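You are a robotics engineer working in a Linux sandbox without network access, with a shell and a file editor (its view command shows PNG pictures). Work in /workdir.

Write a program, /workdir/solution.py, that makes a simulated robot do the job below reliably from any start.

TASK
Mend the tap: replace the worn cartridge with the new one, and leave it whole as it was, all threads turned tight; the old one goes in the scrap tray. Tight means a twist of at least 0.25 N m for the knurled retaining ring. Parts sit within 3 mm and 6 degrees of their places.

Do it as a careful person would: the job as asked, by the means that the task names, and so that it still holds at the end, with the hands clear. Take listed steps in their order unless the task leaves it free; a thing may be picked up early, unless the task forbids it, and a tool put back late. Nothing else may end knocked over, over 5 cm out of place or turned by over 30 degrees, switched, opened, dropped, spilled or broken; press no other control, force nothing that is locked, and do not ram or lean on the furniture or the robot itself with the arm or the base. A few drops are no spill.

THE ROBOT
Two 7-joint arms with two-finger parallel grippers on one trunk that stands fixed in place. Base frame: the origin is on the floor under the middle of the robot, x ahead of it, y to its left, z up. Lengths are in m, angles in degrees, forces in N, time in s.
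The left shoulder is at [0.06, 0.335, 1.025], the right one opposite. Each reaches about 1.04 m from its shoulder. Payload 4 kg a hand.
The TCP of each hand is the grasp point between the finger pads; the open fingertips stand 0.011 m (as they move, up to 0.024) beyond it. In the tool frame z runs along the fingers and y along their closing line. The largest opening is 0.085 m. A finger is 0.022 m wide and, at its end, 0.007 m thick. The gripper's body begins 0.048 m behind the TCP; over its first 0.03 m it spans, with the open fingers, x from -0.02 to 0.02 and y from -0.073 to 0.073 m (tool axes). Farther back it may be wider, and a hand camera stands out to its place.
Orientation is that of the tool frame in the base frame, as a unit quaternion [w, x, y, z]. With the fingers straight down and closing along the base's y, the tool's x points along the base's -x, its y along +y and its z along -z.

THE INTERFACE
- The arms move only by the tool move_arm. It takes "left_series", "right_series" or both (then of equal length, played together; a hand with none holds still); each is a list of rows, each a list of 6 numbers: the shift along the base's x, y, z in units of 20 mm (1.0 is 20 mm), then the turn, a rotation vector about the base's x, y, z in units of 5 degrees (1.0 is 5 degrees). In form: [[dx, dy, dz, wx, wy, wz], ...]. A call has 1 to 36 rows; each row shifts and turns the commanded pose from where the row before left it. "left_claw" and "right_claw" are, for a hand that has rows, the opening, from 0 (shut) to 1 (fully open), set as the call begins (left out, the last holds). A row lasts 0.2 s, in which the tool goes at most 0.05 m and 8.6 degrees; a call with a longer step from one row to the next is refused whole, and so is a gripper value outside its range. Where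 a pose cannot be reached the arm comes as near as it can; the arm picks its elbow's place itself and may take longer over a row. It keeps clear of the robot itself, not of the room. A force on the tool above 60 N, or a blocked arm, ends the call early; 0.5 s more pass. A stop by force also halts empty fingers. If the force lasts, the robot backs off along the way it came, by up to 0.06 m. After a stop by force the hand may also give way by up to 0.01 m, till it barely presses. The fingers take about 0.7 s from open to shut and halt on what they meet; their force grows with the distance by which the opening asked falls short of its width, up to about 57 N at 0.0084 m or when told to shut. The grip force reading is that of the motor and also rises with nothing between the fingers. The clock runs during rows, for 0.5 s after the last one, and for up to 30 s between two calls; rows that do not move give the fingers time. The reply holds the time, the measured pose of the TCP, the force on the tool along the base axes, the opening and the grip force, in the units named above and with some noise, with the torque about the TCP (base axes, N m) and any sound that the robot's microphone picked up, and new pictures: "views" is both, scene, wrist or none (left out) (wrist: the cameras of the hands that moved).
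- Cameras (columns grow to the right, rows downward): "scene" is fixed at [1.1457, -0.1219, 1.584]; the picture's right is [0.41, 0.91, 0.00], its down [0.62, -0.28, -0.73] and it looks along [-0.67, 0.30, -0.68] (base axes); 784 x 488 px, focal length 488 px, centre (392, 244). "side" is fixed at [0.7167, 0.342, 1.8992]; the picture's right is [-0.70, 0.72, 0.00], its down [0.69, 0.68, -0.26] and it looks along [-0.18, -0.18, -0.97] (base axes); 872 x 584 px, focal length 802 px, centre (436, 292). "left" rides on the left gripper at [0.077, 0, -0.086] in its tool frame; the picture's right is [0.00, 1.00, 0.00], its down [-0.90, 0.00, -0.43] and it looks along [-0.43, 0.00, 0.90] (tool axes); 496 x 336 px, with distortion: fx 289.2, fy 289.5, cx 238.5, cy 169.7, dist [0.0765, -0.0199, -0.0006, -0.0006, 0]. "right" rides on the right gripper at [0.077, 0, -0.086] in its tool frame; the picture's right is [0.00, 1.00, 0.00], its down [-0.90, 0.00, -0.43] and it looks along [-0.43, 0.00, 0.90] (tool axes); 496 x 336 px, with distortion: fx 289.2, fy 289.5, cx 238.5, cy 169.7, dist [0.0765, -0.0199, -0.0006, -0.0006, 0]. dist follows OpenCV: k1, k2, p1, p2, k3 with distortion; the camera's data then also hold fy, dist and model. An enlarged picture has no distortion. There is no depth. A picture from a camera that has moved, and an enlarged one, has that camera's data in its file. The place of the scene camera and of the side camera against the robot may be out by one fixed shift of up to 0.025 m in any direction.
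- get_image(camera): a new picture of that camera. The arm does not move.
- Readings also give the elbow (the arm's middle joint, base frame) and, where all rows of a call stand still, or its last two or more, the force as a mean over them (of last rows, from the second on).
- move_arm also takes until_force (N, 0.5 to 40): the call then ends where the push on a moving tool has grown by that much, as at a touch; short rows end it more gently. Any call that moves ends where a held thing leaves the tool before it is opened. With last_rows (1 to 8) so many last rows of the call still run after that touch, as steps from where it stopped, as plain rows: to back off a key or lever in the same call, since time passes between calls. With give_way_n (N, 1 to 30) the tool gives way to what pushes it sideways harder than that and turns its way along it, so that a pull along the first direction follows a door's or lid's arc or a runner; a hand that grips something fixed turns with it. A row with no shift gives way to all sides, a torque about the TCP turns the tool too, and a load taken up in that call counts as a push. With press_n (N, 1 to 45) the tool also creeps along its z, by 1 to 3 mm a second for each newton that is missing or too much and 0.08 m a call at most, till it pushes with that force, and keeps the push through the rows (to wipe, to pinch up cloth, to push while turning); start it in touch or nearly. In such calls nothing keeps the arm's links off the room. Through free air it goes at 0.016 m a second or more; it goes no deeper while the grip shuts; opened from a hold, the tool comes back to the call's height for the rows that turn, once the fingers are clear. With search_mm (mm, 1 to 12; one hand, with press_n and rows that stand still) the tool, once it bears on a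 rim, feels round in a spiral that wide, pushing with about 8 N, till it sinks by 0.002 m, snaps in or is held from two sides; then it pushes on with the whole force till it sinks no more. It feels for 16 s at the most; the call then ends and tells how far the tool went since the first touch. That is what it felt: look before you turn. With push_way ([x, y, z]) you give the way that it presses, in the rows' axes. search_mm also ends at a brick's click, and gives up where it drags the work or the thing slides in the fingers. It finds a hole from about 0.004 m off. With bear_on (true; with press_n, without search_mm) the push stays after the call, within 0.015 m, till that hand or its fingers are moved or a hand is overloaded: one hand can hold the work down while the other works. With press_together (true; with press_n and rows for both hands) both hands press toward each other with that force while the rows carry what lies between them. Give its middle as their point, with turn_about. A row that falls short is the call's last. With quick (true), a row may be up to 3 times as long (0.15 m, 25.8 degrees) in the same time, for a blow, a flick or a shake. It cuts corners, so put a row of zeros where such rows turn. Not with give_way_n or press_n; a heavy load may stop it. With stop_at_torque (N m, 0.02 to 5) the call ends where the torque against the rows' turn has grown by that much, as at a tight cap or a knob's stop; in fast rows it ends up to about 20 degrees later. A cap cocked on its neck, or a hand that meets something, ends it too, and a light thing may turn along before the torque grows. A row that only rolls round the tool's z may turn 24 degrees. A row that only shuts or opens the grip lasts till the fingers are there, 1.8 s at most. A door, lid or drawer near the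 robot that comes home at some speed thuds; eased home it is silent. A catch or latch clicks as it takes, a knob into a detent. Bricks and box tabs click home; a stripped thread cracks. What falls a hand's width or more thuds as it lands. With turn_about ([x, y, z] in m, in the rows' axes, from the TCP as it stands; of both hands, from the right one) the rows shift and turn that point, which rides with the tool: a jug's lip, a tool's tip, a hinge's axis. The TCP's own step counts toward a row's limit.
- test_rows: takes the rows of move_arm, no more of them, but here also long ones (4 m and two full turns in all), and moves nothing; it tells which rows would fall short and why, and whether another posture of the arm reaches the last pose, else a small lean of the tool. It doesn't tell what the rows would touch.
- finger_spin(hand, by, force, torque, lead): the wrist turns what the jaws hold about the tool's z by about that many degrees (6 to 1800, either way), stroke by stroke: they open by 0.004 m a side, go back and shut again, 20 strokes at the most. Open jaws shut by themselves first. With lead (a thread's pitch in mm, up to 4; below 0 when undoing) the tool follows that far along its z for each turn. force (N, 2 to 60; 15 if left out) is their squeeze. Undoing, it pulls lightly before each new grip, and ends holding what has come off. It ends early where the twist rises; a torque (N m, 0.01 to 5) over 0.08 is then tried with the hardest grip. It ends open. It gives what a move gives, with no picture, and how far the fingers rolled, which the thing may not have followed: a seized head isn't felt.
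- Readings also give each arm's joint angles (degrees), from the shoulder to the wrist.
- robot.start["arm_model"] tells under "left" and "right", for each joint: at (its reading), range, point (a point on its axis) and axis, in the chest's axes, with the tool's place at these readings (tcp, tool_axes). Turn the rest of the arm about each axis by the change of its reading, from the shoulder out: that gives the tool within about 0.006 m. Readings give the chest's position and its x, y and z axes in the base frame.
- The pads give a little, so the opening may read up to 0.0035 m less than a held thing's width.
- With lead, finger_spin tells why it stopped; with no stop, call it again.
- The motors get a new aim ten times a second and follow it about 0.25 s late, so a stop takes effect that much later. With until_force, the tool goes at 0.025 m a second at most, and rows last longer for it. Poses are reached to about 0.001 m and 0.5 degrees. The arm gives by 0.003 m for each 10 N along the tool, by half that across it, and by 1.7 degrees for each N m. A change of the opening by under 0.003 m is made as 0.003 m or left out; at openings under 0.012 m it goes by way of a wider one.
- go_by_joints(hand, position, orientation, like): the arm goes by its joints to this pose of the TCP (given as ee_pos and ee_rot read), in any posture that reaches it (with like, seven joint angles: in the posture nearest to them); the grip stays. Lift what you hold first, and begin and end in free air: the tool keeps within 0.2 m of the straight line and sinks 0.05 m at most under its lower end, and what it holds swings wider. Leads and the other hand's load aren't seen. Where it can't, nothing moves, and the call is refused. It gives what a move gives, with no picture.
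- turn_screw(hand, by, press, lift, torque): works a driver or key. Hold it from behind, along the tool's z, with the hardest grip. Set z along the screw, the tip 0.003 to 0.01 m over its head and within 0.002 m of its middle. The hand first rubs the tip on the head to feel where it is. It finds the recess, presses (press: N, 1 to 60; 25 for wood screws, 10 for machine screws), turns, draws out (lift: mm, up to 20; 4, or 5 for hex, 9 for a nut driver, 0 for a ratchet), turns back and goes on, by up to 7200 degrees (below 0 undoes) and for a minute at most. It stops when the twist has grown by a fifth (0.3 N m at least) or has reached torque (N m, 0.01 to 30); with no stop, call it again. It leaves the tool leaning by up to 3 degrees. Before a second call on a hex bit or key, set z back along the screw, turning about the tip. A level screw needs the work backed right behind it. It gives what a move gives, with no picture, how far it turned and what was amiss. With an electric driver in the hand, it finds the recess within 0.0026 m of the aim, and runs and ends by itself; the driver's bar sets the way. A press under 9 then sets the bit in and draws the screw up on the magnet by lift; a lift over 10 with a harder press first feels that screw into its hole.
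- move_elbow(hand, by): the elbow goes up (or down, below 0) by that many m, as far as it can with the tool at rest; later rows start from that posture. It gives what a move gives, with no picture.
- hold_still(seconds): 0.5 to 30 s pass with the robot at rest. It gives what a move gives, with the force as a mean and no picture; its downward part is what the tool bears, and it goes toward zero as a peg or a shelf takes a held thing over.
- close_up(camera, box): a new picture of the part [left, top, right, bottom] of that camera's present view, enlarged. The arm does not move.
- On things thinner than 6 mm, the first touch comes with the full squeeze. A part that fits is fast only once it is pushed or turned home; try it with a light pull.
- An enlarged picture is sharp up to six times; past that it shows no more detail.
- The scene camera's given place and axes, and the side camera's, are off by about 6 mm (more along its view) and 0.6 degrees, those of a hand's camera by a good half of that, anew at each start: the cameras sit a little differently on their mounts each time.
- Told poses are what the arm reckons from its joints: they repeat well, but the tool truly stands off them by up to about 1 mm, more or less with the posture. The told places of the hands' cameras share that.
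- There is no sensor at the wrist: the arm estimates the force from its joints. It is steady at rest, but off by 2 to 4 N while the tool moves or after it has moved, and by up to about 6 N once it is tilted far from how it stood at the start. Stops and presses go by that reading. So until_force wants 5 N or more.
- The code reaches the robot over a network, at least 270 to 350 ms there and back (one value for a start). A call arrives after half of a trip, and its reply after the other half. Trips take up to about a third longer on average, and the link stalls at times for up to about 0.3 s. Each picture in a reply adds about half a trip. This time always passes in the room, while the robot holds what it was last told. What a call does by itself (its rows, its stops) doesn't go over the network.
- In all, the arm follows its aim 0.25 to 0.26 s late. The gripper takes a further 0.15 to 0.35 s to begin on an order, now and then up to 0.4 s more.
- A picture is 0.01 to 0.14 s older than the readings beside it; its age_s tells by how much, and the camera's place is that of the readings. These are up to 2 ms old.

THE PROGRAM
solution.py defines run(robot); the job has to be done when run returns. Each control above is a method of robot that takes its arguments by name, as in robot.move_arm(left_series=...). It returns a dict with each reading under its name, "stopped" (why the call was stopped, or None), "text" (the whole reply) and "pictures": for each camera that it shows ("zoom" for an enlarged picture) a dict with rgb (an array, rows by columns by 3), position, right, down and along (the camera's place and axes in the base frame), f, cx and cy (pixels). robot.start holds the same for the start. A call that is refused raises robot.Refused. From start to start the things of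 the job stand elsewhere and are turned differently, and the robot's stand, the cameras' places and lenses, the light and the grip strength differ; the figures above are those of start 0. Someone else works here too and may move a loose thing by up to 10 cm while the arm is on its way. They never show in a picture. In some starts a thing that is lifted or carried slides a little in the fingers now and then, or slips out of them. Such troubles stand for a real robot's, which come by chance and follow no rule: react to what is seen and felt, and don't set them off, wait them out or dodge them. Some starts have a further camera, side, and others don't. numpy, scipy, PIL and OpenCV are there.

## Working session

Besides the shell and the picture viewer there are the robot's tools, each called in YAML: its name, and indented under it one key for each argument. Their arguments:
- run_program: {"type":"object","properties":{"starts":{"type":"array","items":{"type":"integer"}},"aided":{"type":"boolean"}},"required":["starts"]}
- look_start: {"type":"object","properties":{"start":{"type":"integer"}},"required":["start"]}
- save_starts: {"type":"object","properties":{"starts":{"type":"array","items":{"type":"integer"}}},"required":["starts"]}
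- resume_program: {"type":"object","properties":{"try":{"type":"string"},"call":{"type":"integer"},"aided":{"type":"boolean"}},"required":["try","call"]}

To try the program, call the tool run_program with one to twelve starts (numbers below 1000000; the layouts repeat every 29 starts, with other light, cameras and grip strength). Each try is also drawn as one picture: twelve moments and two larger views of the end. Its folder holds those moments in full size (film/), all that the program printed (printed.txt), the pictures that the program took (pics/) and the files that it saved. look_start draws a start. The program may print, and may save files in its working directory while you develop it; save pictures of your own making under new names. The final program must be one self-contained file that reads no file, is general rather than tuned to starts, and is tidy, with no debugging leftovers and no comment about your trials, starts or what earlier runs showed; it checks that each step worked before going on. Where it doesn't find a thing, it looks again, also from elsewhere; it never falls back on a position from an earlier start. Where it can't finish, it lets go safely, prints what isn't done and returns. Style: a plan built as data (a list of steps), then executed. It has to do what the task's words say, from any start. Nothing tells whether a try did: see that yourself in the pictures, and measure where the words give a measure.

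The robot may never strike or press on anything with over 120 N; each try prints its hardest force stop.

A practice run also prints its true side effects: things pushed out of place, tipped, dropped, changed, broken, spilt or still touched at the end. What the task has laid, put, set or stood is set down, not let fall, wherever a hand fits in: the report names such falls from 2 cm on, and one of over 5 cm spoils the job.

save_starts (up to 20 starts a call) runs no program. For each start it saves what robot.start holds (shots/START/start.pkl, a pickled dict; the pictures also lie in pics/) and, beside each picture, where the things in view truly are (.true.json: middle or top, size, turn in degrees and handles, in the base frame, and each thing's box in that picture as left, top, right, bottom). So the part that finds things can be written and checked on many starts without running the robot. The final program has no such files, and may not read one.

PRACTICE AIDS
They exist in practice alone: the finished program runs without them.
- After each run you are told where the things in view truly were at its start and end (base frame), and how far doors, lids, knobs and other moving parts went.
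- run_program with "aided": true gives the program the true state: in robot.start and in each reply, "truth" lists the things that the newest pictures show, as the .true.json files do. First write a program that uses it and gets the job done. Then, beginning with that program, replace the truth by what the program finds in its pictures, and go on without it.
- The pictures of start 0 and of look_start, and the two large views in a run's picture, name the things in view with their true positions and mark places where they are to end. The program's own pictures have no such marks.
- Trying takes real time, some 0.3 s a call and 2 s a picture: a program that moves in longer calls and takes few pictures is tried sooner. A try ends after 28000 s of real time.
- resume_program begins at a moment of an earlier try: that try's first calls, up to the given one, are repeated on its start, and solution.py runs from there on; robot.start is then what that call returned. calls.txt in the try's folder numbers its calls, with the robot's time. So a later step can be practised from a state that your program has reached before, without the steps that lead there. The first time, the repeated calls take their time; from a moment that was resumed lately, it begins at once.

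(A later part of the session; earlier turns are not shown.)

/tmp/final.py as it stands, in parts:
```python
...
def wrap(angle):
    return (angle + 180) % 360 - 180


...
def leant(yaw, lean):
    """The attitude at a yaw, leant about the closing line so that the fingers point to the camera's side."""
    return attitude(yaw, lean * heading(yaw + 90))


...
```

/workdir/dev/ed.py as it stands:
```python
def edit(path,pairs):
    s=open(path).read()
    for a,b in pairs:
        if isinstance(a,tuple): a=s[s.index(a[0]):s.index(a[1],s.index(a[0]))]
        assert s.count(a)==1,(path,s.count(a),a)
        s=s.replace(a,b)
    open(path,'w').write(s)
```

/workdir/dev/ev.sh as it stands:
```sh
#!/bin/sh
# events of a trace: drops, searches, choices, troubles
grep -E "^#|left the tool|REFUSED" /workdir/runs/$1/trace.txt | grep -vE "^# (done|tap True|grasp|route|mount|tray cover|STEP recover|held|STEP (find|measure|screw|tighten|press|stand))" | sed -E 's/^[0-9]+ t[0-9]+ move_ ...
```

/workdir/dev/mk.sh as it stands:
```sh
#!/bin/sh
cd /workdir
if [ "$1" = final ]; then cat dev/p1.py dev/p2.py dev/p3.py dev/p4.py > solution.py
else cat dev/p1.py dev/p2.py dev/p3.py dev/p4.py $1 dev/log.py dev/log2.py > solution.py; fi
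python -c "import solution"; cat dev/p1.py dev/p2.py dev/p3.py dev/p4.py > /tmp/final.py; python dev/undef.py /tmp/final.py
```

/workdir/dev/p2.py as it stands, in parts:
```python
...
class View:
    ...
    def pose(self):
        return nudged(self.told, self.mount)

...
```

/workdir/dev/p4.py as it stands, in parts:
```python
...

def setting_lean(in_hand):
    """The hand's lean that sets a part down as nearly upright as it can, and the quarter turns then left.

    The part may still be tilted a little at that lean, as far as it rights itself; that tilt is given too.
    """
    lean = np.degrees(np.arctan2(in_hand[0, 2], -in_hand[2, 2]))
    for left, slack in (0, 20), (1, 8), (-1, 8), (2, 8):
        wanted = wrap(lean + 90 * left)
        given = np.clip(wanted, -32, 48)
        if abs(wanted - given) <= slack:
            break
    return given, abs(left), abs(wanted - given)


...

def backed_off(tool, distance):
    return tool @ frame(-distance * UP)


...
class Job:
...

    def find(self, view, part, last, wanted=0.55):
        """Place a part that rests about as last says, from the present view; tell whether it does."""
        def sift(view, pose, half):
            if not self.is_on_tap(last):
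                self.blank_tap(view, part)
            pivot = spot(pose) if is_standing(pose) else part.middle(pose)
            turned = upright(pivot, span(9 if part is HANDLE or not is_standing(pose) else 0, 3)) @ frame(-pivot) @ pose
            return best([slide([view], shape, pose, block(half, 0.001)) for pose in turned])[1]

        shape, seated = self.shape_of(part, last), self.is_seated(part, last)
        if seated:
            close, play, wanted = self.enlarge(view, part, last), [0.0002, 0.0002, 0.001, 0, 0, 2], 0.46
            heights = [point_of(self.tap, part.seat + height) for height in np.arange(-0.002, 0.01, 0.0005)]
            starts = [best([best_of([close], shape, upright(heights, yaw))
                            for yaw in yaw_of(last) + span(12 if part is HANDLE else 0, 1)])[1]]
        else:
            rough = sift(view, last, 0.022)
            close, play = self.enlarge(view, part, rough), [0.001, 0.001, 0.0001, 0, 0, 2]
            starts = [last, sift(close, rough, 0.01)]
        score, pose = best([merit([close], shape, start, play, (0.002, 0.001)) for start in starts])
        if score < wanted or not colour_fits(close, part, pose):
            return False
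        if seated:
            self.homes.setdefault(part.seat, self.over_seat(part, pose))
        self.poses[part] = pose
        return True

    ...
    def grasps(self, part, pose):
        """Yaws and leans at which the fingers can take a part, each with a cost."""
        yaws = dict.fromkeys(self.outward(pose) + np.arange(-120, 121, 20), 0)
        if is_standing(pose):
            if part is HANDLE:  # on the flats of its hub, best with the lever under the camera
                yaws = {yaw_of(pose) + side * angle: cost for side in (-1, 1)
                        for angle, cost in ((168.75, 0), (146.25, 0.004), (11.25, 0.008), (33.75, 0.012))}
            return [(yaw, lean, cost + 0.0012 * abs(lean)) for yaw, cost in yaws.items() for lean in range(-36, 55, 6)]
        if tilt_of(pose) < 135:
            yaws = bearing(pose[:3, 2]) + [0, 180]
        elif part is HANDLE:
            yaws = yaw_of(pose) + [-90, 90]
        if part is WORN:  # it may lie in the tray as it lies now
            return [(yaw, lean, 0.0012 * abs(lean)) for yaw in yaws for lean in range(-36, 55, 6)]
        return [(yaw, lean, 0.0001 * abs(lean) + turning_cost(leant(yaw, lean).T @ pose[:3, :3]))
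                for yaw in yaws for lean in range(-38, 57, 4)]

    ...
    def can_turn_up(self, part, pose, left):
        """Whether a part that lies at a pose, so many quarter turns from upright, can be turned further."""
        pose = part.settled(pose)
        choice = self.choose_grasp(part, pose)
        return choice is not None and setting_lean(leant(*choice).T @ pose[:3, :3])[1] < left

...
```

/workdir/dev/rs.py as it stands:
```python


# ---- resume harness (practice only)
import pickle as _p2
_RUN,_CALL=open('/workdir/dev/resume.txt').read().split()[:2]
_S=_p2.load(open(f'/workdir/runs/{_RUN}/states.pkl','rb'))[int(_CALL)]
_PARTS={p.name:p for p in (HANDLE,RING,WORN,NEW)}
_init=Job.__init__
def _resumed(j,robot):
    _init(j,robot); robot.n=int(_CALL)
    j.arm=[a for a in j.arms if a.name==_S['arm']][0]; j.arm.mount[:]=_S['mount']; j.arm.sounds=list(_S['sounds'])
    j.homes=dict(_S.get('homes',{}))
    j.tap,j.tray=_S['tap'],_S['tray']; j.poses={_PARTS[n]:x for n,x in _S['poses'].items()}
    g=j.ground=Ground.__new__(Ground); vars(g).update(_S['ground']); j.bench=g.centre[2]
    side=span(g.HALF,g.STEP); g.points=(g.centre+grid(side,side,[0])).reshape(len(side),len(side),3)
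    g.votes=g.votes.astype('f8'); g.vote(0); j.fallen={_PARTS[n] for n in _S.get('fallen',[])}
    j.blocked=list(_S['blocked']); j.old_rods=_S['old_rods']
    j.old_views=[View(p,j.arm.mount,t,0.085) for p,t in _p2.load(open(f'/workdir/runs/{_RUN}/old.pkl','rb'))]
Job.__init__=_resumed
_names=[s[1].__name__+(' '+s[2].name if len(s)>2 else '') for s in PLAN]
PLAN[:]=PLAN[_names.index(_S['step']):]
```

```bash
cd /workdir; sh dev/ev.sh 034_start64 150 | grep -vE "^(pin|find) .* err" | sed -E 's/\[\([0-9].*$//' ; echo; sh dev/ev.sh 034_start66 150 | grep -A12 "STEP set_on new" | head -22; grep "# route" runs/034_start66/trace.txt | tail -2
```

```text
STEP put_aside handle after call 33
place handle tilt 0 inland 0.170 reach 0.62 room 0.063 crowd 0.000
DROP at [0.657, 0.478, 1.023]
pull the handle off: dropped on purpose
STEP put_aside handle after call 50
make_out handle at [0.106, -0.042] 0.67 37s tilt 152.6 err [-0.9, 0.8, -0.6] true tilt 153 yaw err -2.0 
choice handle [0.087, -0.036, 0.025] twist -30 lean -10 crowd 0.049
place handle tilt 177 inland 0.154 reach 0.58 room 0.080 crowd 0.000
find handle [0.54] None 
make_out handle at [0.266, 0.005] 0.66 34s tilt 179.9 err [-1.0, 0.9, -1.4] true tilt 180 yaw err -0.1 
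choice handle [0.268, -0.01, 0.011] twist -95 lean 54 crowd 0.000
place handle tilt 93 inland 0.170 reach 0.59 room 0.067 crowd 0.008
find handle [0.49] None 
make_out handle at [0.266, -0.033] 0.58 37s tilt 89.8 err [-0.2, 0.6, -0.6] true tilt 90 yaw err -0.5 
find handle [0.51] None 
make_out handle at [0.264, -0.031] 0.57 42s tilt 90.0 err [-0.2, 0.5, 0.4] true tilt 90 yaw err -0.3 
choice handle [0.255, -0.02, 0.018] twist -92 lean -22 crowd 0.013
place handle tilt 20 inland 0.170 reach 0.62 room 0.062 crowd 0.001
STEP put_aside ring after call 262
place ring tilt 0 inland 0.240 reach 0.63 room 0.058 crowd 0.005
DROP at [0.669, 0.297, 1.036]
unscrew the ring: dropped on purpose
STEP put_aside ring after call 314
make_out_on_tap ring at  0.40 24s tilt 4.6 err [-97.0, -20.9, 107.1] true tilt 0 
make_out ring at [0.019, -0.097] 0.77 34s tilt 0.5 err [-0.4, 1.0, -0.8] true tilt 0 
choice ring [0.023, -0.095, 0.009] twist 0 lean 0 crowd 0.001
place ring tilt 0 inland 0.240 reach 0.63 room 0.058 crowd 0.006
place ring [-0.163, -0.093, 0.009] tilt 0 inland 0.208 reach 0.67 room 0.057 crowd 0.000
place ring tilt 0 inland 0.224 reach 0.62 room 0.054 crowd 0.009
STEP scrap worn after call 388
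DROP at [0.637, 0.205, 1.055]
put the worn in the scrap tray: dropped on purpose
STEP scrap worn after call 405
make_out_on_tap worn at  0.36 18s tilt 20.6 err [-34.3, 63.1, 58.0] true tilt 0 
make_out worn at [-0.06, -0.034] 0.83 38s tilt 0.2 err [0.1, 1.0, -1.3] true tilt 0 
choice worn [-0.06, -0.036, 0.044] twist -20 lean -6 crowd 0.000
STEP set_on new after call 474
choice new [-0.144, 0.04, 0.032] twist 40 lean 0 crowd 0.030
DROP at [0.655, 0.199, 1.056]
put the new in: dropped on purpose
STEP set_on new after call 489
make_out_on_tap new at  0.00 20s tilt 23.1 err [-100.8, 35.3, 119.4] true tilt 90 
make_out new at [-0.029, -0.11] 0.82 42s tilt 90.1 err [0.1, 1.3, -1.6] true tilt 90 
choice new [-0.015, -0.106, 0.018] twist 96 lean -22 crowd 0.052
place new tilt 90 inland 0.078 reach 0.50 room 0.074 crowd 0.000
choice new [0.236, 0.07, 0.017] twist 30 lean -22 crowd 0.000
place new tilt 90 inland 0.078 reach 0.49 room 0.064 crowd 0.000
choice new [0.22, 0.07, 0.017] twist 64 lean -34 crowd 0.000
place new [-0.147, -0.076, 0.033] tilt 8 inland 0.226 reach 0.65 room 0.055 crowd 0.000
choice new [-0.149, -0.073, 0.032] twist 0 lean 0 crowd 0.001
STEP set_on ring after call 621
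choice ring [0.141, -0.076, 0.008] twist 20 lean 0 crowd 0.008
DROP at [0.662, 0.348, 1.03]
set the ring on: dropped on purpose
STEP set_on ring after call 637
make_out ring at [0.103, -0.097] 0.76 36s tilt 1.1 err [-0.6, 0.9, -0.8] true tilt 0 
choice ring [0.112, -0.098, 0.009] twist -40 lean 6 crowd 0.016
the ring holds a twist of 0.48 N m
STEP set_on handle after call 745
choice handle [0.257, -0.062, 0.021] twist -72 lean 0 crowd 0.002
DROP at [0.671, 0.315, 1.038]
set the handle on: dropped on purpose
STEP set_on handle after call 762
make_out_on_tap handle at  0.24 22s tilt 41.3 err [113.3, -217.5, 121.4] true tilt 0 yaw err -6.9 
make_out handle at [0.014, -0.128] 0.24 38s tilt 88.1 err [232.9, -222.3, 1.8] true tilt 0 yaw err 21.0 
make_out handle at [0.185, 0.106] 0.65 42s tilt 0.9 err [-0.7, 1.0, -1.6] true tilt 0 yaw err -0.0 
choice handle [0.195, 0.107, 0.021] twist 22 lean 0 crowd 0.010

STEP set_on new after call 267
find new [0.8] tilt 0.0 err [-0.8, -0.1, -1.0] true tilt 0 
choice new [-0.123, 0.066, 0.031] twist 20 lean 0 crowd 0.015
pin  new [0.79] tilt 0.0 err [-1.0, 0.2, -1.1] true tilt 0 
DROP at [0.6, 0.119, 1.052]
put the new in: dropped on purpose
STEP set_on new after call 283
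make_out new at [-0.296, -0.037] 0.00 49s tilt 60.2 err [160.5, -65.8, 878.4] true tilt 90 [(0.28, 170), (0.25, 146), (0.21, 45)]
make_out new at [-0.24, -0.026] 0.00 52s tilt 21.5 err [162.3, -38.4, 867.6] true tilt 90 [(0.35, 16), (0.28, 21), (0.26, 33)]
make_out new at [0.263, -0.082] 0.00 46s tilt 38.0 err [201.0, 486.1, 864.2] true tilt 90 [(0.22, 170), (0.19, 141), (0.17, 20)]
put the new in: the new is not to be seen
STEP set_on new after call 335
make_out new at [-0.296, -0.037] 0.00 35s tilt 59.9 err [161.0, -65.6, 877.9] true tilt 90 [(0.25, 146), (0.25, 146), (0.23, 165)]
make_out new at [0.263, -0.082] 0.00 38s tilt 20.5 err [203.5, 493.5, 872.9] true tilt 90 [(0.22, 32), (0.18, 20), (0.18, 152)]
put the new in: the new is not to be seen
STEP set_on new after call 379
make_out new at [-0.296, -0.037] 0.00 38s tilt 59.4 err [161.2, -65.6, 878.0] true tilt 90 [(0.28, 16), (0.24, 145), (0.23, 143)]
make_out new at [0.274, -0.008] 0.00 43s tilt 171.7 err [112.0, 486.4, 871.9] true tilt 90 [(0.2, 149), (0.19, 146), (0.17, 170)]
put the new in: the new is not to be seen
STEP set_on new after call 422
make_out new at [-0.296, -0.037] 0.00 45s tilt 19.9 err [157.8, -61.7, 877.1] true tilt 90 [(0.26, 169), (0.26, 145), (0.24, 145)]
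put the new in: the new is not to be seen
# route 5 [[0.545, 0.221, 0.143], [0.602, 0.167, 0.143], [0.579, -0.046, 0.085]] lean 0
# route 6 [[0.478, 0.098, 0.085], [0.611, 0.119, 0.143], [0.545, 0.22, 0.143]] lean 0
```

```bash
cd /workdir; grep -nE "^# (STEP|DROP|place|choice|find|pin|held)|claw|heard" runs/034_start64/trace.txt | grep -E "STEP|DROP|heard" | cut -c1-60,150-330 | head -70; cat runs/034_start64/printed.txt | tail; ls runs/034_start64
```

```text
1:# STEP find_tap after call 0
10:# STEP measure_tap after call 7
23:# STEP find_loose_things after call 17
42:# STEP put_aside handle after call 33
56:44 t97 move_arm series=[0.0, 0.0, 36.0, 0.0, 0.0, 0.0] ->rd: pop']
62:48 t104 move_arm series=[-14.4, 42.2, -5.8, 0.0, 0.0, 0.00 j3 14 ['heard: thud']
63:# DROP at [0.657, 0.478, 1.023]
65:# STEP recover after call 48
68:# STEP put_aside handle after call 50
303:# STEP put_aside ring after call 262
358:312 t713 move_arm series=[42.5, 14.8, 0.0, 0.0, 0.0, 0.0g0 j3 78 ['heard: thud']
359:# DROP at [0.669, 0.297, 1.036]
361:# STEP recover after call 312
364:# STEP put_aside ring after call 314
452:# STEP scrap worn cartridge after call 388
472:404 t905 move_arm series=[13.8, -22.1, 0.0, 0.0, 0.0, 0.0 j3 -0 ['heard: thud']
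473:# DROP at [0.637, 0.205, 1.055]
475:# STEP recover after call 404
477:# STEP scrap worn cartridge after call 405
558:# STEP set_on new cartridge after call 474
576:488 t1075 move_arm series=[16.5, 11.7, 9.5, 0.0, 0.0, 0. g0 j3 10 ['heard: thud']
577:# DROP at [0.655, 0.199, 1.056]
579:# STEP recover after call 488
581:# STEP set_on new cartridge after call 489
740:# STEP set_on ring after call 621
758:635 t1365 move_arm series=[-7.1, -43.6, 8.7, 0.0, 0.0, 0 g0 j3 12 ['heard: thud']
759:# DROP at [0.662, 0.348, 1.03]
761:# STEP recover after call 635
764:# STEP set_on ring after call 637
831:# STEP screw_down after call 694
854:# STEP tighten after call 711
893:# STEP set_on handle after call 745
912:760 t1677 move_arm series=[-38.8, -22.8, -0.0, 0.0, 0.0,536 g0 j3 7 ['heard: thud']
913:# DROP at [0.671, 0.315, 1.038]
915:# STEP recover after call 760
918:# STEP set_on handle after call 762
1006:# STEP press_home after call 837
1027:856 t1890 move_arm series=[0.0, 0.0, -1.5, 0.0, 0.0, 0.'heard: snap']
1036:# STEP stand_clear after call 861
pull the handle off: dropped on purpose
unscrew the ring: dropped on purpose
put the worn cartridge in the scrap tray: dropped on purpose
put the new cartridge in: dropped on purpose
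set the ring on: dropped on purpose
the ring holds a twist of 0.48 N m
set the handle on: dropped on purpose
calls.txt
film
film.png
log.pkl
my_changes_105.png
my_changes_138.png
my_changes_175.png
my_changes_209.png
my_changes_252.png
my_changes_292.png
my_changes_37.png
my_changes_60.png
my_changes_85.png
my_ground_1.png
my_ground_10.png
my_ground_11.png
my_ground_12.png
my_ground_13.png
my_ground_14.png
my_ground_15.png
my_ground_16.png
my_ground_17.png
my_ground_18.png
my_ground_19.png
my_ground_2.png
my_ground_3.png
my_ground_4.png
my_ground_5.png
my_ground_6.png
my_ground_7.png
my_ground_8.png
my_ground_9.png
old.pkl
pics
printed.txt
searches.pkl
solution.py
states.pkl
trace.txt
```

```bash
cd /workdir; for s in 65 67 68 69; do echo == $s; sh dev/ev.sh 034_start$s 150 | grep -vE "^(pin|find) .* err|^STEP|dropped on" | sed -E 's/\[\([0-9].*$//; s/inland.*crowd/crowd/'; done
```

```text
== 65
place handle [-0.175, -0.08, 0.022] tilt 0 crowd 0.002
place ring tilt 0 crowd 0.000
DROP at [0.611, 0.124, 1.036]
make_out_on_tap ring at  0.62 22s tilt 0.7 err [-1.3, 0.4, -1.3] true tilt 0 
place ring tilt 0 crowd 0.000
DROP at [0.622, 0.044, 1.055]
make_out_on_tap worn at  0.29 16s tilt 13.3 err [-59.4, 122.5, 90.6] true tilt 90 
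make_out worn at [-0.035, -0.134] 0.72 40s tilt 90.5 err [-1.5, 0.6, -1.5] true tilt 90 
choice worn [-0.047, -0.123, 0.018] twist 18 lean 6 crowd 0.066
choice new [-0.154, 0.053, 0.031] twist 20 lean 0 crowd 0.033
choice ring [0.256, 0.057, 0.009] twist -40 lean 6 crowd 0.000
DROP at [0.758, 0.295, 1.02]
make_out ring at [0.243, -0.028] 0.62 40s tilt 2.1 err [-2.3, -0.3, -2.1] true tilt 0 
choice ring [0.249, -0.026, 0.008] twist -60 lean 42 crowd 0.004
place ring tilt 0 crowd 0.005
choice ring [0.255, 0.035, 0.009] twist 40 lean 6 crowd 0.003
the ring holds a twist of 0.50 N m
choice handle [-0.171, -0.084, 0.022] twist -89 lean 0 crowd 0.002
== 67
place handle [-0.18, -0.091, 0.022] tilt 0 crowd 0.005
DROP at [0.718, -0.297, 1.009]
make_out handle at [-0.06, -0.1] 0.63 37s tilt 0.4 err [-1.8, 1.7, 0.5] true tilt 0 yaw err 0.0 
choice handle [-0.054, -0.107, 0.022] twist 2 lean 6 crowd 0.004
place handle [-0.18, -0.091, 0.022] tilt 0 crowd 0.005
place ring tilt 0 crowd 0.000
DROP at [0.644, -0.229, 1.042]
make_out_on_tap ring at  0.64 22s tilt 0.7 err [-1.4, 1.5, 1.2] true tilt 0 
place ring tilt 0 crowd 0.000
choice new [-0.127, 0.01, 0.031] twist -60 lean 0 crowd 0.030
choice ring [0.268, 0.005, 0.009] twist 20 lean 6 crowd 0.000
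DROP at [0.644, -0.229, 1.037]
make_out_on_tap ring at  0.33 20s tilt 4.4 err [-138.0, -84.2, 109.4] true tilt 180 
make_out ring at [0.081, -0.138] 0.63 46s tilt 179.4 err [-1.9, 2.4, 0.1] true tilt 180 
choice ring [0.085, -0.136, 0.01] twist 60 lean 50 crowd 0.087
place ring tilt 97 crowd 0.020
place ring [-0.148, 0.101, 0.026] tilt 97 crowd 0.018
choice ring [-0.147, 0.099, 0.025] twist 29 lean 38 crowd 0.032
place ring tilt 20 crowd 0.001
choice ring [0.271, -0.007, 0.009] twist 20 lean 6 crowd 0.000
the ring holds a twist of 0.56 N m
choice handle [-0.179, -0.093, 0.022] twist -68 lean 6 crowd 0.007
== 68
place handle [-0.164, -0.076, 0.022] tilt 0 crowd 0.003
DROP at [0.545, -0.184, 1.044]
make_out_on_tap handle at  0.71 18s tilt 0.2 err [-0.8, -0.8, 1.9] true tilt 0 yaw err -0.1 
place handle [-0.164, -0.075, 0.022] tilt 0 crowd 0.002
place ring tilt 0 crowd 0.000
DROP at [0.545, -0.182, 1.038]
make_out_on_tap ring at  0.64 20s tilt 0.9 err [-0.8, -1.0, 1.7] true tilt 0 
place ring tilt 0 crowd 0.000
DROP at [0.543, -0.432, 1.0]
make_out worn at [-0.217, -0.012] 0.75 31s tilt 66.5 err [0.1, 0.4, 1.7] true tilt 66 
choice worn [-0.206, -0.017, 0.032] twist 84 lean 0 crowd 0.029
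choice worn [-0.206, -0.017, 0.032] twist 84 lean 0 crowd 0.029
choice new [-0.126, 0.093, 0.031] twist 0 lean 0 crowd 0.032
DROP at [0.576, -0.216, 1.059]
make_out_on_tap new at  0.00 21s tilt 19.9 err [-18.7, 46.0, 97.0] true tilt 0 
make_out new at [-0.05, -0.039] 0.77 41s tilt 0.1 err [-0.4, -0.3, 0.9] true tilt 0 
choice new [-0.049, -0.041, 0.044] twist -40 lean -6 crowd 0.004
choice ring [0.139, -0.092, 0.009] twist 0 lean 0 crowd 0.000
DROP at [0.612, -0.152, 1.041]
make_out_on_tap ring at  0.33 19s tilt 5.4 err [-135.3, -44.8, 103.2] true tilt 8 
make_out ring at [0.047, -0.137] 0.74 29s tilt 9.3 err [-0.9, -0.7, 1.2] true tilt 8 
choice ring [0.045, -0.133, 0.013] twist 40 lean 0 crowd 0.002
the ring holds a twist of 0.45 N m
choice handle [-0.165, -0.077, 0.022] twist -89 lean 0 crowd 0.003
DROP at [0.62, -0.241, 1.008]
make_out_on_tap handle at  0.21 23s tilt 40.2 err [-138.4, -119.7, 114.7] true tilt 180 yaw err 162.9 
make_out handle at [0.069, -0.129] 0.59 41s tilt 179.3 err [-0.7, -0.8, 0.4] true tilt 180 yaw err -1.8 
choice handle [0.085, -0.122, 0.011] twist -31 lean 22 crowd 0.031
place handle [-0.147, -0.092, 0.012] tilt 180 crowd 0.000
choice handle [-0.147, -0.093, 0.012] twist 1 lean 50 crowd 0.030
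place handle [-0.115, -0.092, 0.013] tilt 178 crowd 0.012
choice handle [-0.116, -0.093, 0.012] twist 0 lean 54 crowd 0.019
place handle tilt 95 crowd 0.008
find handle [0.42] None 
make_out handle at [0.264, 0.022] 0.55 39s tilt 89.2 err [-0.5, -1.7, 1.9] true tilt 90 yaw err -0.2 
make_out handle at [0.139, -0.157] 0.25 51s tilt 101.9 err [204.8, -130.2, 2.1] true tilt 90 yaw err 59.4 
make_out handle at [0.073, -0.161] 0.26 51s tilt 98.5 err [204.0, -125.5, 11.2] true tilt 90 yaw err -130.6 
make_out handle at [0.22, 0.046] 0.60 45s tilt 89.3 err [-0.2, -1.7, 2.0] true tilt 90 yaw err 0.1 
choice handle [0.249, 0.027, 0.017] twist -92 lean -26 crowd 0.048
place handle tilt 16 crowd 0.000
choice handle [0.25, 0.038, 0.022] twist 29 lean 0 crowd 0.000
== 69
place handle tilt 0 crowd 0.000
place ring tilt 0 crowd 0.000
DROP at [0.595, 0.171, 1.056]
make_out_on_tap worn at  0.77 16s tilt 20.6 err [0.1, 0.3, -0.6] true tilt 20 
choice new [-0.133, 0.011, 0.032] twist -40 lean 0 crowd 0.028
DROP at [0.633, 0.076, 1.03]
make_out new at [-0.11, 0.086] 0.78 38s tilt 83.3 err [-0.2, 1.5, -0.6] true tilt 83 
choice new [-0.106, 0.087, 0.021] twist 125 lean -18 crowd 0.006
place new [-0.164, -0.076, 0.034] tilt 17 crowd 0.001
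choice new [-0.161, -0.058, 0.032] twist 0 lean 6 crowd 0.001
choice ring [0.141, -0.092, 0.008] twist 20 lean 0 crowd 0.000
DROP at [0.688, 0.311, 0.988]
make_out ring at [0.138, -0.093] 0.76 38s tilt 1.0 err [-0.5, 0.5, -1.0] true tilt 0 
choice ring [0.141, -0.095, 0.009] twist 0 lean 0 crowd 0.000
the ring holds a twist of 0.51 N m
choice handle [0.268, -0.028, 0.022] twist 30 lean 0 crowd 0.000
```

```bash
cd /workdir; sed -n '800,832p;975,1005p' runs/034_start64/trace.txt | cut -c1-230; grep -c thud runs/034_start6*/trace.txt; tail -5 runs/034_start64/calls.txt | cut -c1-200
```

```text
# choice ring [0.112, -0.098, 0.009] twist -40 lean 6 crowd 0.016
672 t1455 move_arm series=[2.5, -42.1, -15.0, 18.4, -21.3, -116.1] claw=0.841 -> [0.687, 0.3865, 1.0632] y144.5 l6.0 F[-1.7, -1.3, 0.7] Tz0.20 w0.0720 g0 j3 3 
673 t1457 move_arm series=[0.0, 0.0, -132.0, -0.0, 0.0, 0.0] -> [0.6869, 0.3868, 0.931] y144.5 l5.9 F[-1.2, -0.6, 0.0] Tz0.03 w0.0720 g0 j3 2 
674 get_image left [pic 258]
675 close_up left [pic 259]
# pin  ring [0.8] [0.6931, 0.3826, 0.8489] tilt 0.0 err [-0.9, 0.6, -1.3] true tilt 0 
676 t1459 move_arm series=[1.4, -1.5, -19.8, -0.0, 0.0, -0.0] -> [0.6887, 0.385, 0.911] y144.5 l5.9 F[-1.5, -1.0, -0.1] Tz0.02 w0.0720 g0 j3 2 
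677 t1462 move_arm force=7 series=[3.4, -2.4, -39.8, 0.0, -0.0, -0.0] -> [0.6916, 0.3833, 0.8709] y144.5 l6.0 F[-1.3, -0.5, 2.1] Tz0.03 w0.0720 g0 j3 2 
678 t1464 move_arm series=[0.0, 0.0, 0.0, 0.0, 0.0, 0.0] claw=0.0 -> [0.6916, 0.3834, 0.8711] y144.7 l6.0 F[-1.3, -0.6, 2.1] Tz0.04 w0.0508 g38 j3 2 
679 t1466 move_arm series=[-5.1, 3.7, 59.7, 0.0, 0.0, 0.0] -> [0.6867, 0.3867, 0.9312] y144.5 l5.9 F[-1.6, -1.2, -1.0] Tz0.02 w0.0508 g37 j3 2 
# route 17 [[0.687, 0.387, 0.115], [0.66, 0.289, 0.165], [0.594, 0.271, 0.165]] lean 6
680 t1468 move_arm series=[0.0, 0.0, 54.1, 0.0, 0.0, 0.0] -> [0.6864, 0.3867, 0.9849] y144.7 l6.0 F[-1.1, -0.7, -0.8] Tz-0.17 w0.0508 g38 j3 2 
681 t1471 move_arm series=[-26.6, -98.0, 50.0, 0.4, -0.0, 11.3] -> [0.6598, 0.2893, 1.0342] y155.5 l5.7 F[-2.2, -0.7, 0.2] Tz-0.17 w0.0508 g37 j3 4 
682 t1473 move_arm series=[-66.6, -18.0, -0.0, -0.4, -0.1, 17.9] -> [0.5935, 0.2715, 1.0343] y173.7 l5.9 F[-2.1, -0.6, -0.1] Tz-0.05 w0.0508 g37 j3 8 
683 t1474 move_arm series=[-0.0, 0.0, -6.0, -0.0, -0.0, 0.0] -> [0.5933, 0.271, 1.0278] y173.6 l5.9 F[-1.0, -1.2, -0.4] Tz0.07 w0.0508 g38 j3 8 
684 t1475 move_arm series=[0.4, -0.0, 2.2, 0.1, -0.2, -0.1] -> [0.5936, 0.2709, 1.0309] y173.6 l6.0 F[-0.6, -0.4, -0.1] Tz-0.04 w0.0508 g38 j3 8 
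685 get_image left [pic 260]
# tap True [0.5952, 0.271, 0.9588] 89.8
686 close_up left [pic 261]
# held ring q 0.89 [0.5963, 0.2711, 1.0098] tilt 0.6 err [0.3, 1.2, -0.4] true tilt 0 vs expected [1.1, -0.6, -1.0]
687 t1478 move_arm series=[-1.1, -0.4, -1.1, 0.3, 0.5, -2.3] -> [0.5926, 0.2711, 1.0297] y171.2 l5.6 F[-0.6, -0.2, -0.1] Tz0.04 w0.0508 g37 j3 8 
688 t1484 move_arm force=7 series=[-0.0, 0.1, -61.0, -0.0, 0.0, -0.0] -> [0.5929, 0.2706, 0.9775] y171.3 l5.6 F[-1.5, -0.3, 0.4] Tz0.14 w0.0508 g38 j3 9 
689 t1486 move_arm series=[0.0, 0.0, 0.0, 0.0, 0.0, 0.0] claw=0.841 -> [0.593, 0.2707, 0.9775] y171.3 l5.6 F[-1.3, -0.5, 0.4] Tz0.16 w0.0720 g0 j3 9 
690 t1488 move_arm series=[-3.9, 0.3, 39.8, 0.0, 0.0, 0.0] -> [0.5885, 0.2713, 1.0175] y171.3 l5.6 F[-1.7, -0.6, 0.0] Tz-0.05 w0.0720 g0 j3 9 
691 t1490 move_arm series=[0.0, 0.0, 46.5, 0.0, 0.0, 0.0] -> [0.5888, 0.2711, 1.064] y171.3 l5.7 F[-1.7, 0.0, 0.2] Tz0.00 w0.0720 g0 j3 9 
692 t1491 move_arm series=[6.1, 0.0, 0.0, 0.3, 5.6, 1.9] claw=1.0 -> [0.5951, 0.2714, 1.0633] y172.9 l0.2 F[-1.4, -1.3, 0.6] Tz-0.01 w0.0852 g0 j3 9 
693 get_image left [pic 262]
# tap True [0.5953, 0.2709, 0.9588] 89.7
694 close_up left [pic 263]
# find ring [0.71] [0.5953, 0.2708, 0.9564] tilt 0.0 err [0.3, 0.8, 0.2] true tilt 0 over seat 5.5
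# done: set the ring on
# STEP screw_down after call 694
695 t1494 move_arm series=[0.1, -0.2, 0.0, -0.0, -0.0, -0.0] claw=1.0 -> [0.5951, 0.2714, 1.0634] y172.9 l0.2 F[-1.3, -1.2, 0.6] Tz-0.01 w0.0852 g0 j3 9 
# make_out handle at [0.185, 0.106] 0.65 42s [0.4953, 0.4824, 0.8487] tilt 0.9 err [-0.7, 1.0, -1.6] true tilt 0 yaw err -0.0 [(0.65, 0), (0.4, 179), (0.34, 20)]
# choice handle [0.195, 0.107, 0.021] twist 22 lean 0 crowd 0.010
816 t1827 move_arm series=[9.8, -32.3, -15.0, 15.6, -5.7, -54.9] claw=0.72 -> [0.4953, 0.4822, 1.064] y-139.7 l0.4 F[-2.2, -0.9, 1.1] Tz-0.05 w0.0612 g0 j3 11 
817 t1829 move_arm series=[-0.0, 0.0, -130.0, -0.0, 0.0, 0.0] -> [0.4953, 0.4827, 0.9333] y-139.6 l0.3 F[-1.5, -0.8, 0.3] Tz0.01 w0.0612 g0 j3 10 
818 get_image left [pic 304]
819 close_up left [pic 305]
# pin  handle [0.71] [0.4945, 0.4816, 0.8483] tilt 0.0 err [-1.4, 0.5, -1.7] true tilt 0 yaw err -0.5 
820 t1831 move_arm series=[-0.5, -0.5, -20.1, -0.0, 0.0, -0.4] -> [0.4946, 0.4821, 0.9134] y-140.1 l0.1 F[-1.8, 0.1, 0.9] Tz-0.14 w0.0612 g0 j3 10 
821 t1834 move_arm force=7 series=[0.0, 0.0, -40.0, -0.0, 0.0, 0.0] -> [0.4948, 0.4822, 0.8738] y-140.1 l0.2 F[-1.7, -0.5, 0.7] Tz0.14 w0.0612 g0 j3 9 
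822 t1836 move_arm series=[0.0, 0.0, 0.0, 0.0, 0.0, 0.0] claw=0.0 -> [0.4949, 0.4823, 0.8739] y-140.1 l0.2 F[-1.5, 0.0, 0.9] Tz0.12 w0.0400 g37 j3 9 
823 t1839 move_arm series=[0.0, 0.0, 60.0, 0.0, 0.0, 0.0] -> [0.4948, 0.4814, 0.9341] y-140.1 l0.2 F[-1.6, -0.5, -0.8] Tz-0.19 w0.0400 g38 j3 10 
# route 19 [[0.495, 0.482, 0.143], [0.665, 0.376, 0.165], [0.595, 0.27, 0.165]] lean 0
824 t1841 move_arm series=[0.0, 0.0, 83.6, 0.0, 0.0, 0.0] -> [0.4947, 0.4821, 1.0171] y-140.1 l0.2 F[-1.4, 0.1, -1.2] Tz-0.11 w0.0400 g37 j3 10 
825 t1844 move_arm series=[170.1, -105.8, 22.0, -0.1, -0.0, -84.0] -> [0.6648, 0.3765, 1.039] y135.8 l0.5 F[-1.0, -0.1, -1.6] Tz-0.13 w0.0400 g38 j3 -8 
826 t1848 move_arm series=[-69.9, -105.8, -0.0, -0.1, -0.1, -80.0] -> [0.5945, 0.2714, 1.0396] y55.7 l0.4 F[-0.3, 0.0, -0.9] Tz0.07 w0.0400 g38 j3 -27 
827 t1849 move_arm series=[-0.0, -0.0, -6.0, 0.0, -0.0, 0.0] -> [0.5946, 0.2711, 1.0328] y55.8 l0.4 F[-1.3, -1.3, -0.7] Tz0.17 w0.0400 g37 j3 -27 
828 get_image left [pic 306]
# tap True [0.5948, 0.271, 0.9588] 89.6
829 close_up left [pic 307]
# held handle q 0.69 [0.5953, 0.2725, 1.0083] tilt 0.2 err [0.4, 1.5, -0.8] true tilt 0 yaw err -0.3 vs expected [-0.9, 0.2, -1.0]
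830 t1851 move_arm series=[-0.6, -0.4, -1.0, -0.2, 0.1, 0.0] -> [0.5943, 0.2702, 1.0319] y55.8 l0.4 F[-1.4, -1.2, 0.0] Tz0.08 w0.0400 g38 j3 -27 
831 t1856 move_arm force=7 series=[-0.0, 0.0, -39.0, -0.0, -0.0, -0.0] -> [0.5946, 0.2699, 0.9994] y55.8 l0.4 F[-0.8, -0.6, 1.2] Tz-0.04 w0.0400 g37 j3 -26 
832 t1858 move_arm series=[0.0, 0.0, 0.0, 0.0, 0.0, 0.0] claw=0.72 -> [0.5945, 0.2699, 0.9993] y55.8 l0.4 F[-0.7, -0.6, 0.3] Tz-0.02 w0.0612 g0 j3 -26 
833 t1860 move_arm series=[0.0, 0.3, 40.0, 0.0, 0.0, 0.0] -> [0.5945, 0.2701, 1.0388] y55.8 l0.4 F[-1.1, 0.0, 0.3] Tz0.02 w0.0612 g0 j3 -27 
834 t1861 move_arm series=[0.0, 0.0, 24.4, 0.0, 0.0, 0.0] -> [0.5947, 0.2704, 1.0633] y55.8 l0.4 F[-1.1, -0.6, -0.8] Tz-0.07 w0.0612 g0 j3 -27 
835 t1865 move_arm series=[0.3, 16.3, 0.0, 0.5, 0.4, 117.3] claw=1.0 -> [0.5944, 0.2865, 1.0626] y173.3 l0.2 F[-1.2, -0.8, 0.0] Tz0.04 w0.0852 g0 j3 -1 
836 get_image left [pic 308]
# tap True [0.5948, 0.2708, 0.9588] 89.6
837 close_up left [pic 309]
# find handle [0.75] [0.5946, 0.2709, 0.9737] tilt 0.0 err [-0.6, 0.9, -1.3] true tilt 0 yaw err 0.5 over seat 0.9
# done: set the handle on
runs/034_start64/trace.txt:6
runs/034_start65/trace.txt:2
runs/034_start66/trace.txt:2
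runs/034_start67/trace.txt:1
runs/034_start68/trace.txt:3
runs/034_start69/trace.txt:2
859 1897.0 s move_arm
860 1897.3 s get_image
861 1897.8 s close_up
862 1899.9 s move_arm
863 1904.8 s go_by_joints
```

```bash
cd /workdir/dev; python - <<'E'
from ed import edit
edit('p4.py',[
(("def setting_lean(in_hand):","def backed_off("),
'''def setting_lean(in_hand, margin=0):
    """The hand's lean that sets a part down as nearly upright as it can, and the quarter turns then left.

    The part may still be tilted a little at that lean, as far as it rights itself; that tilt is given too.
    """
    lean = np.degrees(np.arctan2(in_hand[0, 2], -in_hand[2, 2]))
    for left, slack in (0, 22), (1, 11), (-1, 11), (2, 11):
        wanted = wrap(lean + 90 * left)
        given = np.clip(wanted, -32, 48)
        if abs(wanted - given) <= slack - margin:
            break
    return given, abs(left), abs(wanted - given)


def turning_cost(pose, yaw, lean):
    """What it takes to stand a part up with a grasp: a quarter turn more costs 0.12."""
    _, left, tilt = setting_lean(leant(yaw, lean).T @ pose[:3, :3], margin=2.5)
    return 0.12 * left + 0.0008 * tilt


'''),
("""        return [(yaw, lean, 0.0001 * abs(lean) + turning_cost(leant(yaw, lean).T @ pose[:3, :3]))
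                for yaw in yaws for lean in range(-38, 57, 4)]""",
"""        return [(yaw, lean, 0.0001 * abs(lean) + turning_cost(pose, yaw, lean))
                for yaw in yaws for lean in range(-38, 57, 4)]"""),
("return choice is not None and setting_lean(leant(*choice).T @ pose[:3, :3])[1] < left","return choice is not None and turning_cost(pose, *choice) < 0.12 * left"),
("    def find(self, view, part, last, wanted=0.55):","    def find(self, view, part, last, wanted=0.5):"),
])
E
cd ..; export OMP_NUM_THREADS=1; (timeout 500 python dev/pl.py 7 30 > /tmp/pl5.txt 2>&1 &) ; timeout 500 python dev/pl.py 8 30 > /tmp/pl6.txt 2>&1; sleep 20; cat /tmp/pl5.txt /tmp/pl6.txt | grep -E " p[0-9]|STUCK|LONG|Err|NOPL" | cut -c1-150
```

```text
45 new  90 [0.05 0.05] shove(l30 0.01)>[5 8] g-2(0.03) p90(0.00) g-26(0.03) p16(0.00) g0(0.00) 2s
40 ring 180 [0.06 0.  ] g50(0.11) p98(0.00) g42(0.01) p16(0.00) g0(0.00) 1s
42 hand 180 [ 0.06 -0.05] g-6(0.05) p180(0.00) g50(0.01) p98(0.01) g-26(0.05) p16(0.00) g0(0.00) 1s
38 hand 90 [-0.04 -0.03] g-14(0.06) p90(0.00) g54(0.00) p4(0.00) g6(0.01) 1s
44 hand 90 [0.04 0.05] g54(0.01) p4(0.00) g0(0.00) 0s
42 hand 180 [0.03 0.06] shove(l30 0.00)>[-6  8] g-38(0.01) p94(0.00) g-26(0.01) p16(0.00) g0(0.00) 2s
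39 hand 90 [0.02 0.05] g-14(0.00) p90(0.00) g42(0.06) p16(0.00) g0(0.01) 0s
42 new  90 [ 0.08 -0.01] shove(l50 0.01)>[ 9 -4] shove(l10 0.03)>[ 7 -3] shove(l50 0.06)>[ 5 -5] shove(l10 0.02)>[-4 -7] g-26(0.02) p90(0.01) g42(0.01
39 hand 90 [0.07 0.06] shove(l30 0.01)>[ 0 10] g34(0.01) p90(0.00) g42(0.00) p16(0.00) g0(0.00) 3s
40 ring 180 [-0.07  0.03] g50(0.05) p98(0.00) g42(0.01) p16(0.00) g0(0.00) 1s
40 hand 180 [ 0.08 -0.02] shove(l50 0.01)>[ 9 -5] g-10(0.16) p180(0.00) g-38(0.00) p94(0.00) g-26(0.06) p16(0.00) g0(0.00) 5s
35 hand 90 [0.08 0.03] shove(l30 0.01)>[17  5] g50(0.05) p8(0.00) g6(0.01) 2s
40 ring 180 [-0.05  0.04] g-34(0.01) p98(0.00) g-34(0.02) p8(0.00) g0(0.00) 0s
39 new  90 [ 0.07 -0.04] shove(l10 0.02)>[-2 -6] g54(0.11) p4(0.00) g0(0.00) 5s
40 ring 180 [-0.04  0.07] g-34(0.02) p98(0.00) g-34(0.02) p8(0.00) g0(0.00) 0s
38 hand 180 [ 0.07 -0.  ] shove(l50 0.02)>[ 4 -4] shove(l50 0.05)>[ 7 -3] shove(l50 0.15)>[ 6 -6] shove(l10 0.04)>[-3 -8] g2(0.05) p180(0.00) g54(0.02
38 ring 180 [-0.04  0.05] g50(0.03) p98(0.02) g-26(0.04) p16(0.03) g6(0.00) 0s
38 hand 180 [0.08 0.05] g50(0.00) p98(0.01) g-26(0.06) p16(0.00) g6(0.01) 5s
44 hand 90 [ 0.05 -0.04] shove(l10 0.06)>[-2 -5] g-6(0.05) p90(0.00) g-26(0.01) p16(0.00) g0(0.00) 7s
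40 new  90 [0.06 0.03] shove(l50 0.02)>[-3  3] g-30(0.00) p12(0.00) g6(0.00) 1s
38 new  90 [ 0.12 -0.06] shove(l10 0.01)>[18 -7] g54(0.09) p96(0.03) g-26(0.02) p16(0.00) g0(0.01) 16s
38 new  90 [0.07 0.01] shove(l50 0.19)>[ 7 -6] shove(l10 0.02)>[ 4 -6] shove(l10 0.03)>[-5 -7] g6(0.01) p90(0.01) g-26(0.02) p16(0.00) g0(0.01) 21s
40 new  90 [0.08 0.01] shove(l30 0.03)>[ 5 -3] shove(l10 0.02)>[ 7 -1] shove(l50 0.02)>[ 8 -4] shove(l10 0.04)>[-1 -4] g-14(0.04) p90(0.00) g-26(0.02)
40 worn 90 [ 0.07 -0.03] shove(l10 0.02)>[ 4 -3] shove(l10 0.03)>[ 2 -1] shove(l50 0.09)>[-1 -2] shove(l30 0.06)>[ 2 -2] shove(l50 0.27)>[-1 -3] shove
38 worn 90 [ 0.07 -0.05] shove(l10 0.01)>[10 -5] shove(l10 0.03)>[13 -4] shove(l30 0.03)>[12 -1] shove(l50 0.08)>[13 -4] shove(l30 0.03)>[12 -1] shove
39 hand 90 [0.12 0.05] g50(0.06) p8(0.00) g-6(0.00) 0s
39 new  90 [ 0.06 -0.01] g54(0.03) p4(0.00) g0(0.00) 0s
35 hand 90 [0.03 0.06] shove(l30 0.01)>[-6  7] g2(0.01) p90(0.00) g54(0.03) p4(0.00) g6(0.01) 2s
45 hand 180 [ 0.17 -0.07] shove(l30 0.01)>[22 -9] g54(0.06) p94(0.01) g-26(0.00) p16(0.02) g12(0.00) 13s
39 ring 180 [0.13 0.03] g50(0.03) p98(0.02) g42(0.06) p16(0.03) g0(0.00) 1s
39 ring 180 [-0.01  0.08] g50(0.03) p98(0.02) g42(0.06) p16(0.02) g0(0.00) 1s
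45 hand 90 [0.07 0.02] shove(l50 0.03)>[ 5 -7] g6(0.06) p90(0.00) g-26(0.00) p16(0.01) g-6(0.00) 3s
38 new  90 [ 0.07 -0.02] shove(l50 0.03)>[ 5 -5] shove(l10 0.05)>[-3 -6] g-26(0.03) p90(0.01) g-26(0.06) p16(0.00) g0(0.01) 10s
35 hand 90 [ 0.16 -0.07] g2(0.00) p90(0.00) g-26(0.04) p16(0.00) g0(0.00) 1s
42 new  90 [0.01 0.05] shove(l30 0.00)>[-8  7] g-6(0.00) p90(0.00) g42(0.01) p16(0.00) g6(0.00) 2s
```

```bash
cd /workdir; echo "032_start35 50" > dev/resume.txt; sh dev/mk.sh dev/rs.py | tail -1; sh dev/ev.sh 032_start35 130 | head -12 | sed -E 's/\[\([0-9].*$//'
```

```text
long lines []
find new [0.85] tilt 0.0 err [0.9, -0.5, -0.3] true tilt 0 
STEP put_aside handle after call 33
find handle [0.79] tilt 0.0 err [-0.1, -0.7, -0.6] true tilt 0 yaw err -1.2 over seat -0.3
pin  handle [0.83] tilt 0.0 err [-0.3, -0.1, -0.6] true tilt 0 yaw err -0.4 over seat -0.3
place handle tilt 0 inland 0.154 reach 0.60 room 0.082 crowd 0.000
DROP at [0.609, 0.541, 1.02]
pull the handle off: dropped on purpose
STEP put_aside handle after call 50
make_out handle at [0.114, 0.015] 0.42 30s tilt 87.6 err [0.9, 17.4, -21.9] true tilt 90 yaw err -12.3 
make_out handle at [0.074, 0.045] 0.43 37s tilt 89.6 err [0.8, -4.7, -13.6] true tilt 90 yaw err -179.0 
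choice handle [0.1, 0.028, 0.007] NONE
pull the handle off: the fingers met something on their way behind the handle
```

resume_program:
  try: "032_start35"
  call: 50
  aided: true

```text
start 35: the program ran to its end; ended at 2343 s after 947 calls; force stops 0; side effects: none; picture: runs/035_start35/film.png
truly, at the start (base frame, m): new cartridge middle [0.554, 0.126, 0.885], turned 150.0 degrees; knurled retaining ring middle [0.595, 0.27, 0.962], turned -90.0 degrees; mixer handle middle [0.595, 0.291, 0.991], turned -90.0 degrees; mixer tap scrap top [0.596, 0.015, 0.854], turned -82.0 degrees; scrap tray middle [0.596, 0.015, 0.864], turned -82.0 degrees; mixer tap middle [0.58, 0.321, 0.912], turned -90.0 degrees; vice jaw middle [0.82, -0.071, 0.931], slid to 0.03 (shut 0.0, open 0.06)
truly, at the end (base frame, m): new cartridge middle [0.596, 0.27, 0.963], turned 168.0 degrees; knurled retaining ring middle [0.596, 0.27, 0.962], turned -94.0 degrees; mixer handle middle [0.595, 0.291, 0.991], turned -90.0 degrees; worn cartridge middle [0.597, 0.017, 0.89], turned -114.0 degrees; mixer tap scrap top [0.596, 0.015, 0.854], turned -82.0 degrees
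truly, parts that move: vice jaw slides from 0 (shut) to 60 (open) mm: 30 at the start, 30 to 30 on the way, 30 at the end; handles drawer slides from 0 (shut) to 359 (open) mm: 0 at the start, 0 to 0 on the way, 0 at the end; appliance tester switch turns from 0 (shut) to 24 (open) degrees: -0 at the start, -0 to -0 on the way, -0 at the end; appliance test button slides from 0 (shut) to 4 (open) mm: -0 at the start, -0 to -0 on the way, -0 at the end; vice handle turns from 0 (shut) to 3600 (open) degrees: 1800 at the start, 1800 to 1800 on the way, 1800 at the end; heat gun switch turns from 0 (shut) to 24 (open) degrees: -0 at the start, -0 to -0 on the way, -0 at the end; abrasives drawer slides from 0 (shut) to 359 (open) mm: 0 at the start, 0 to 0 on the way, 0 at the end; palm sander switch turns from 0 (shut) to 24 (open) degrees: 0 at the start, 0 to 0 on the way, 0 at the end
pull the handle off: the fingers met something on their way to the handle
pull the handle off: the fingers met something on their way to the handle
pull the handle off: the fingers met something on their way to the handle
pull the handle off: the fingers met something on their way to the handle
pull the handle off: the fingers met something on their way to the handle
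pull the handle off: the fingers met something on their way to the handle
pull the handle off: the fingers met something on their way to the handle
pull the handle off: the fingers met something on their way to the handle
pull the handle off: the fingers met something on their way to the handle
pull the handle off: the fingers met something on their way to the handle
the ring holds a twist of 0.45 N m
```

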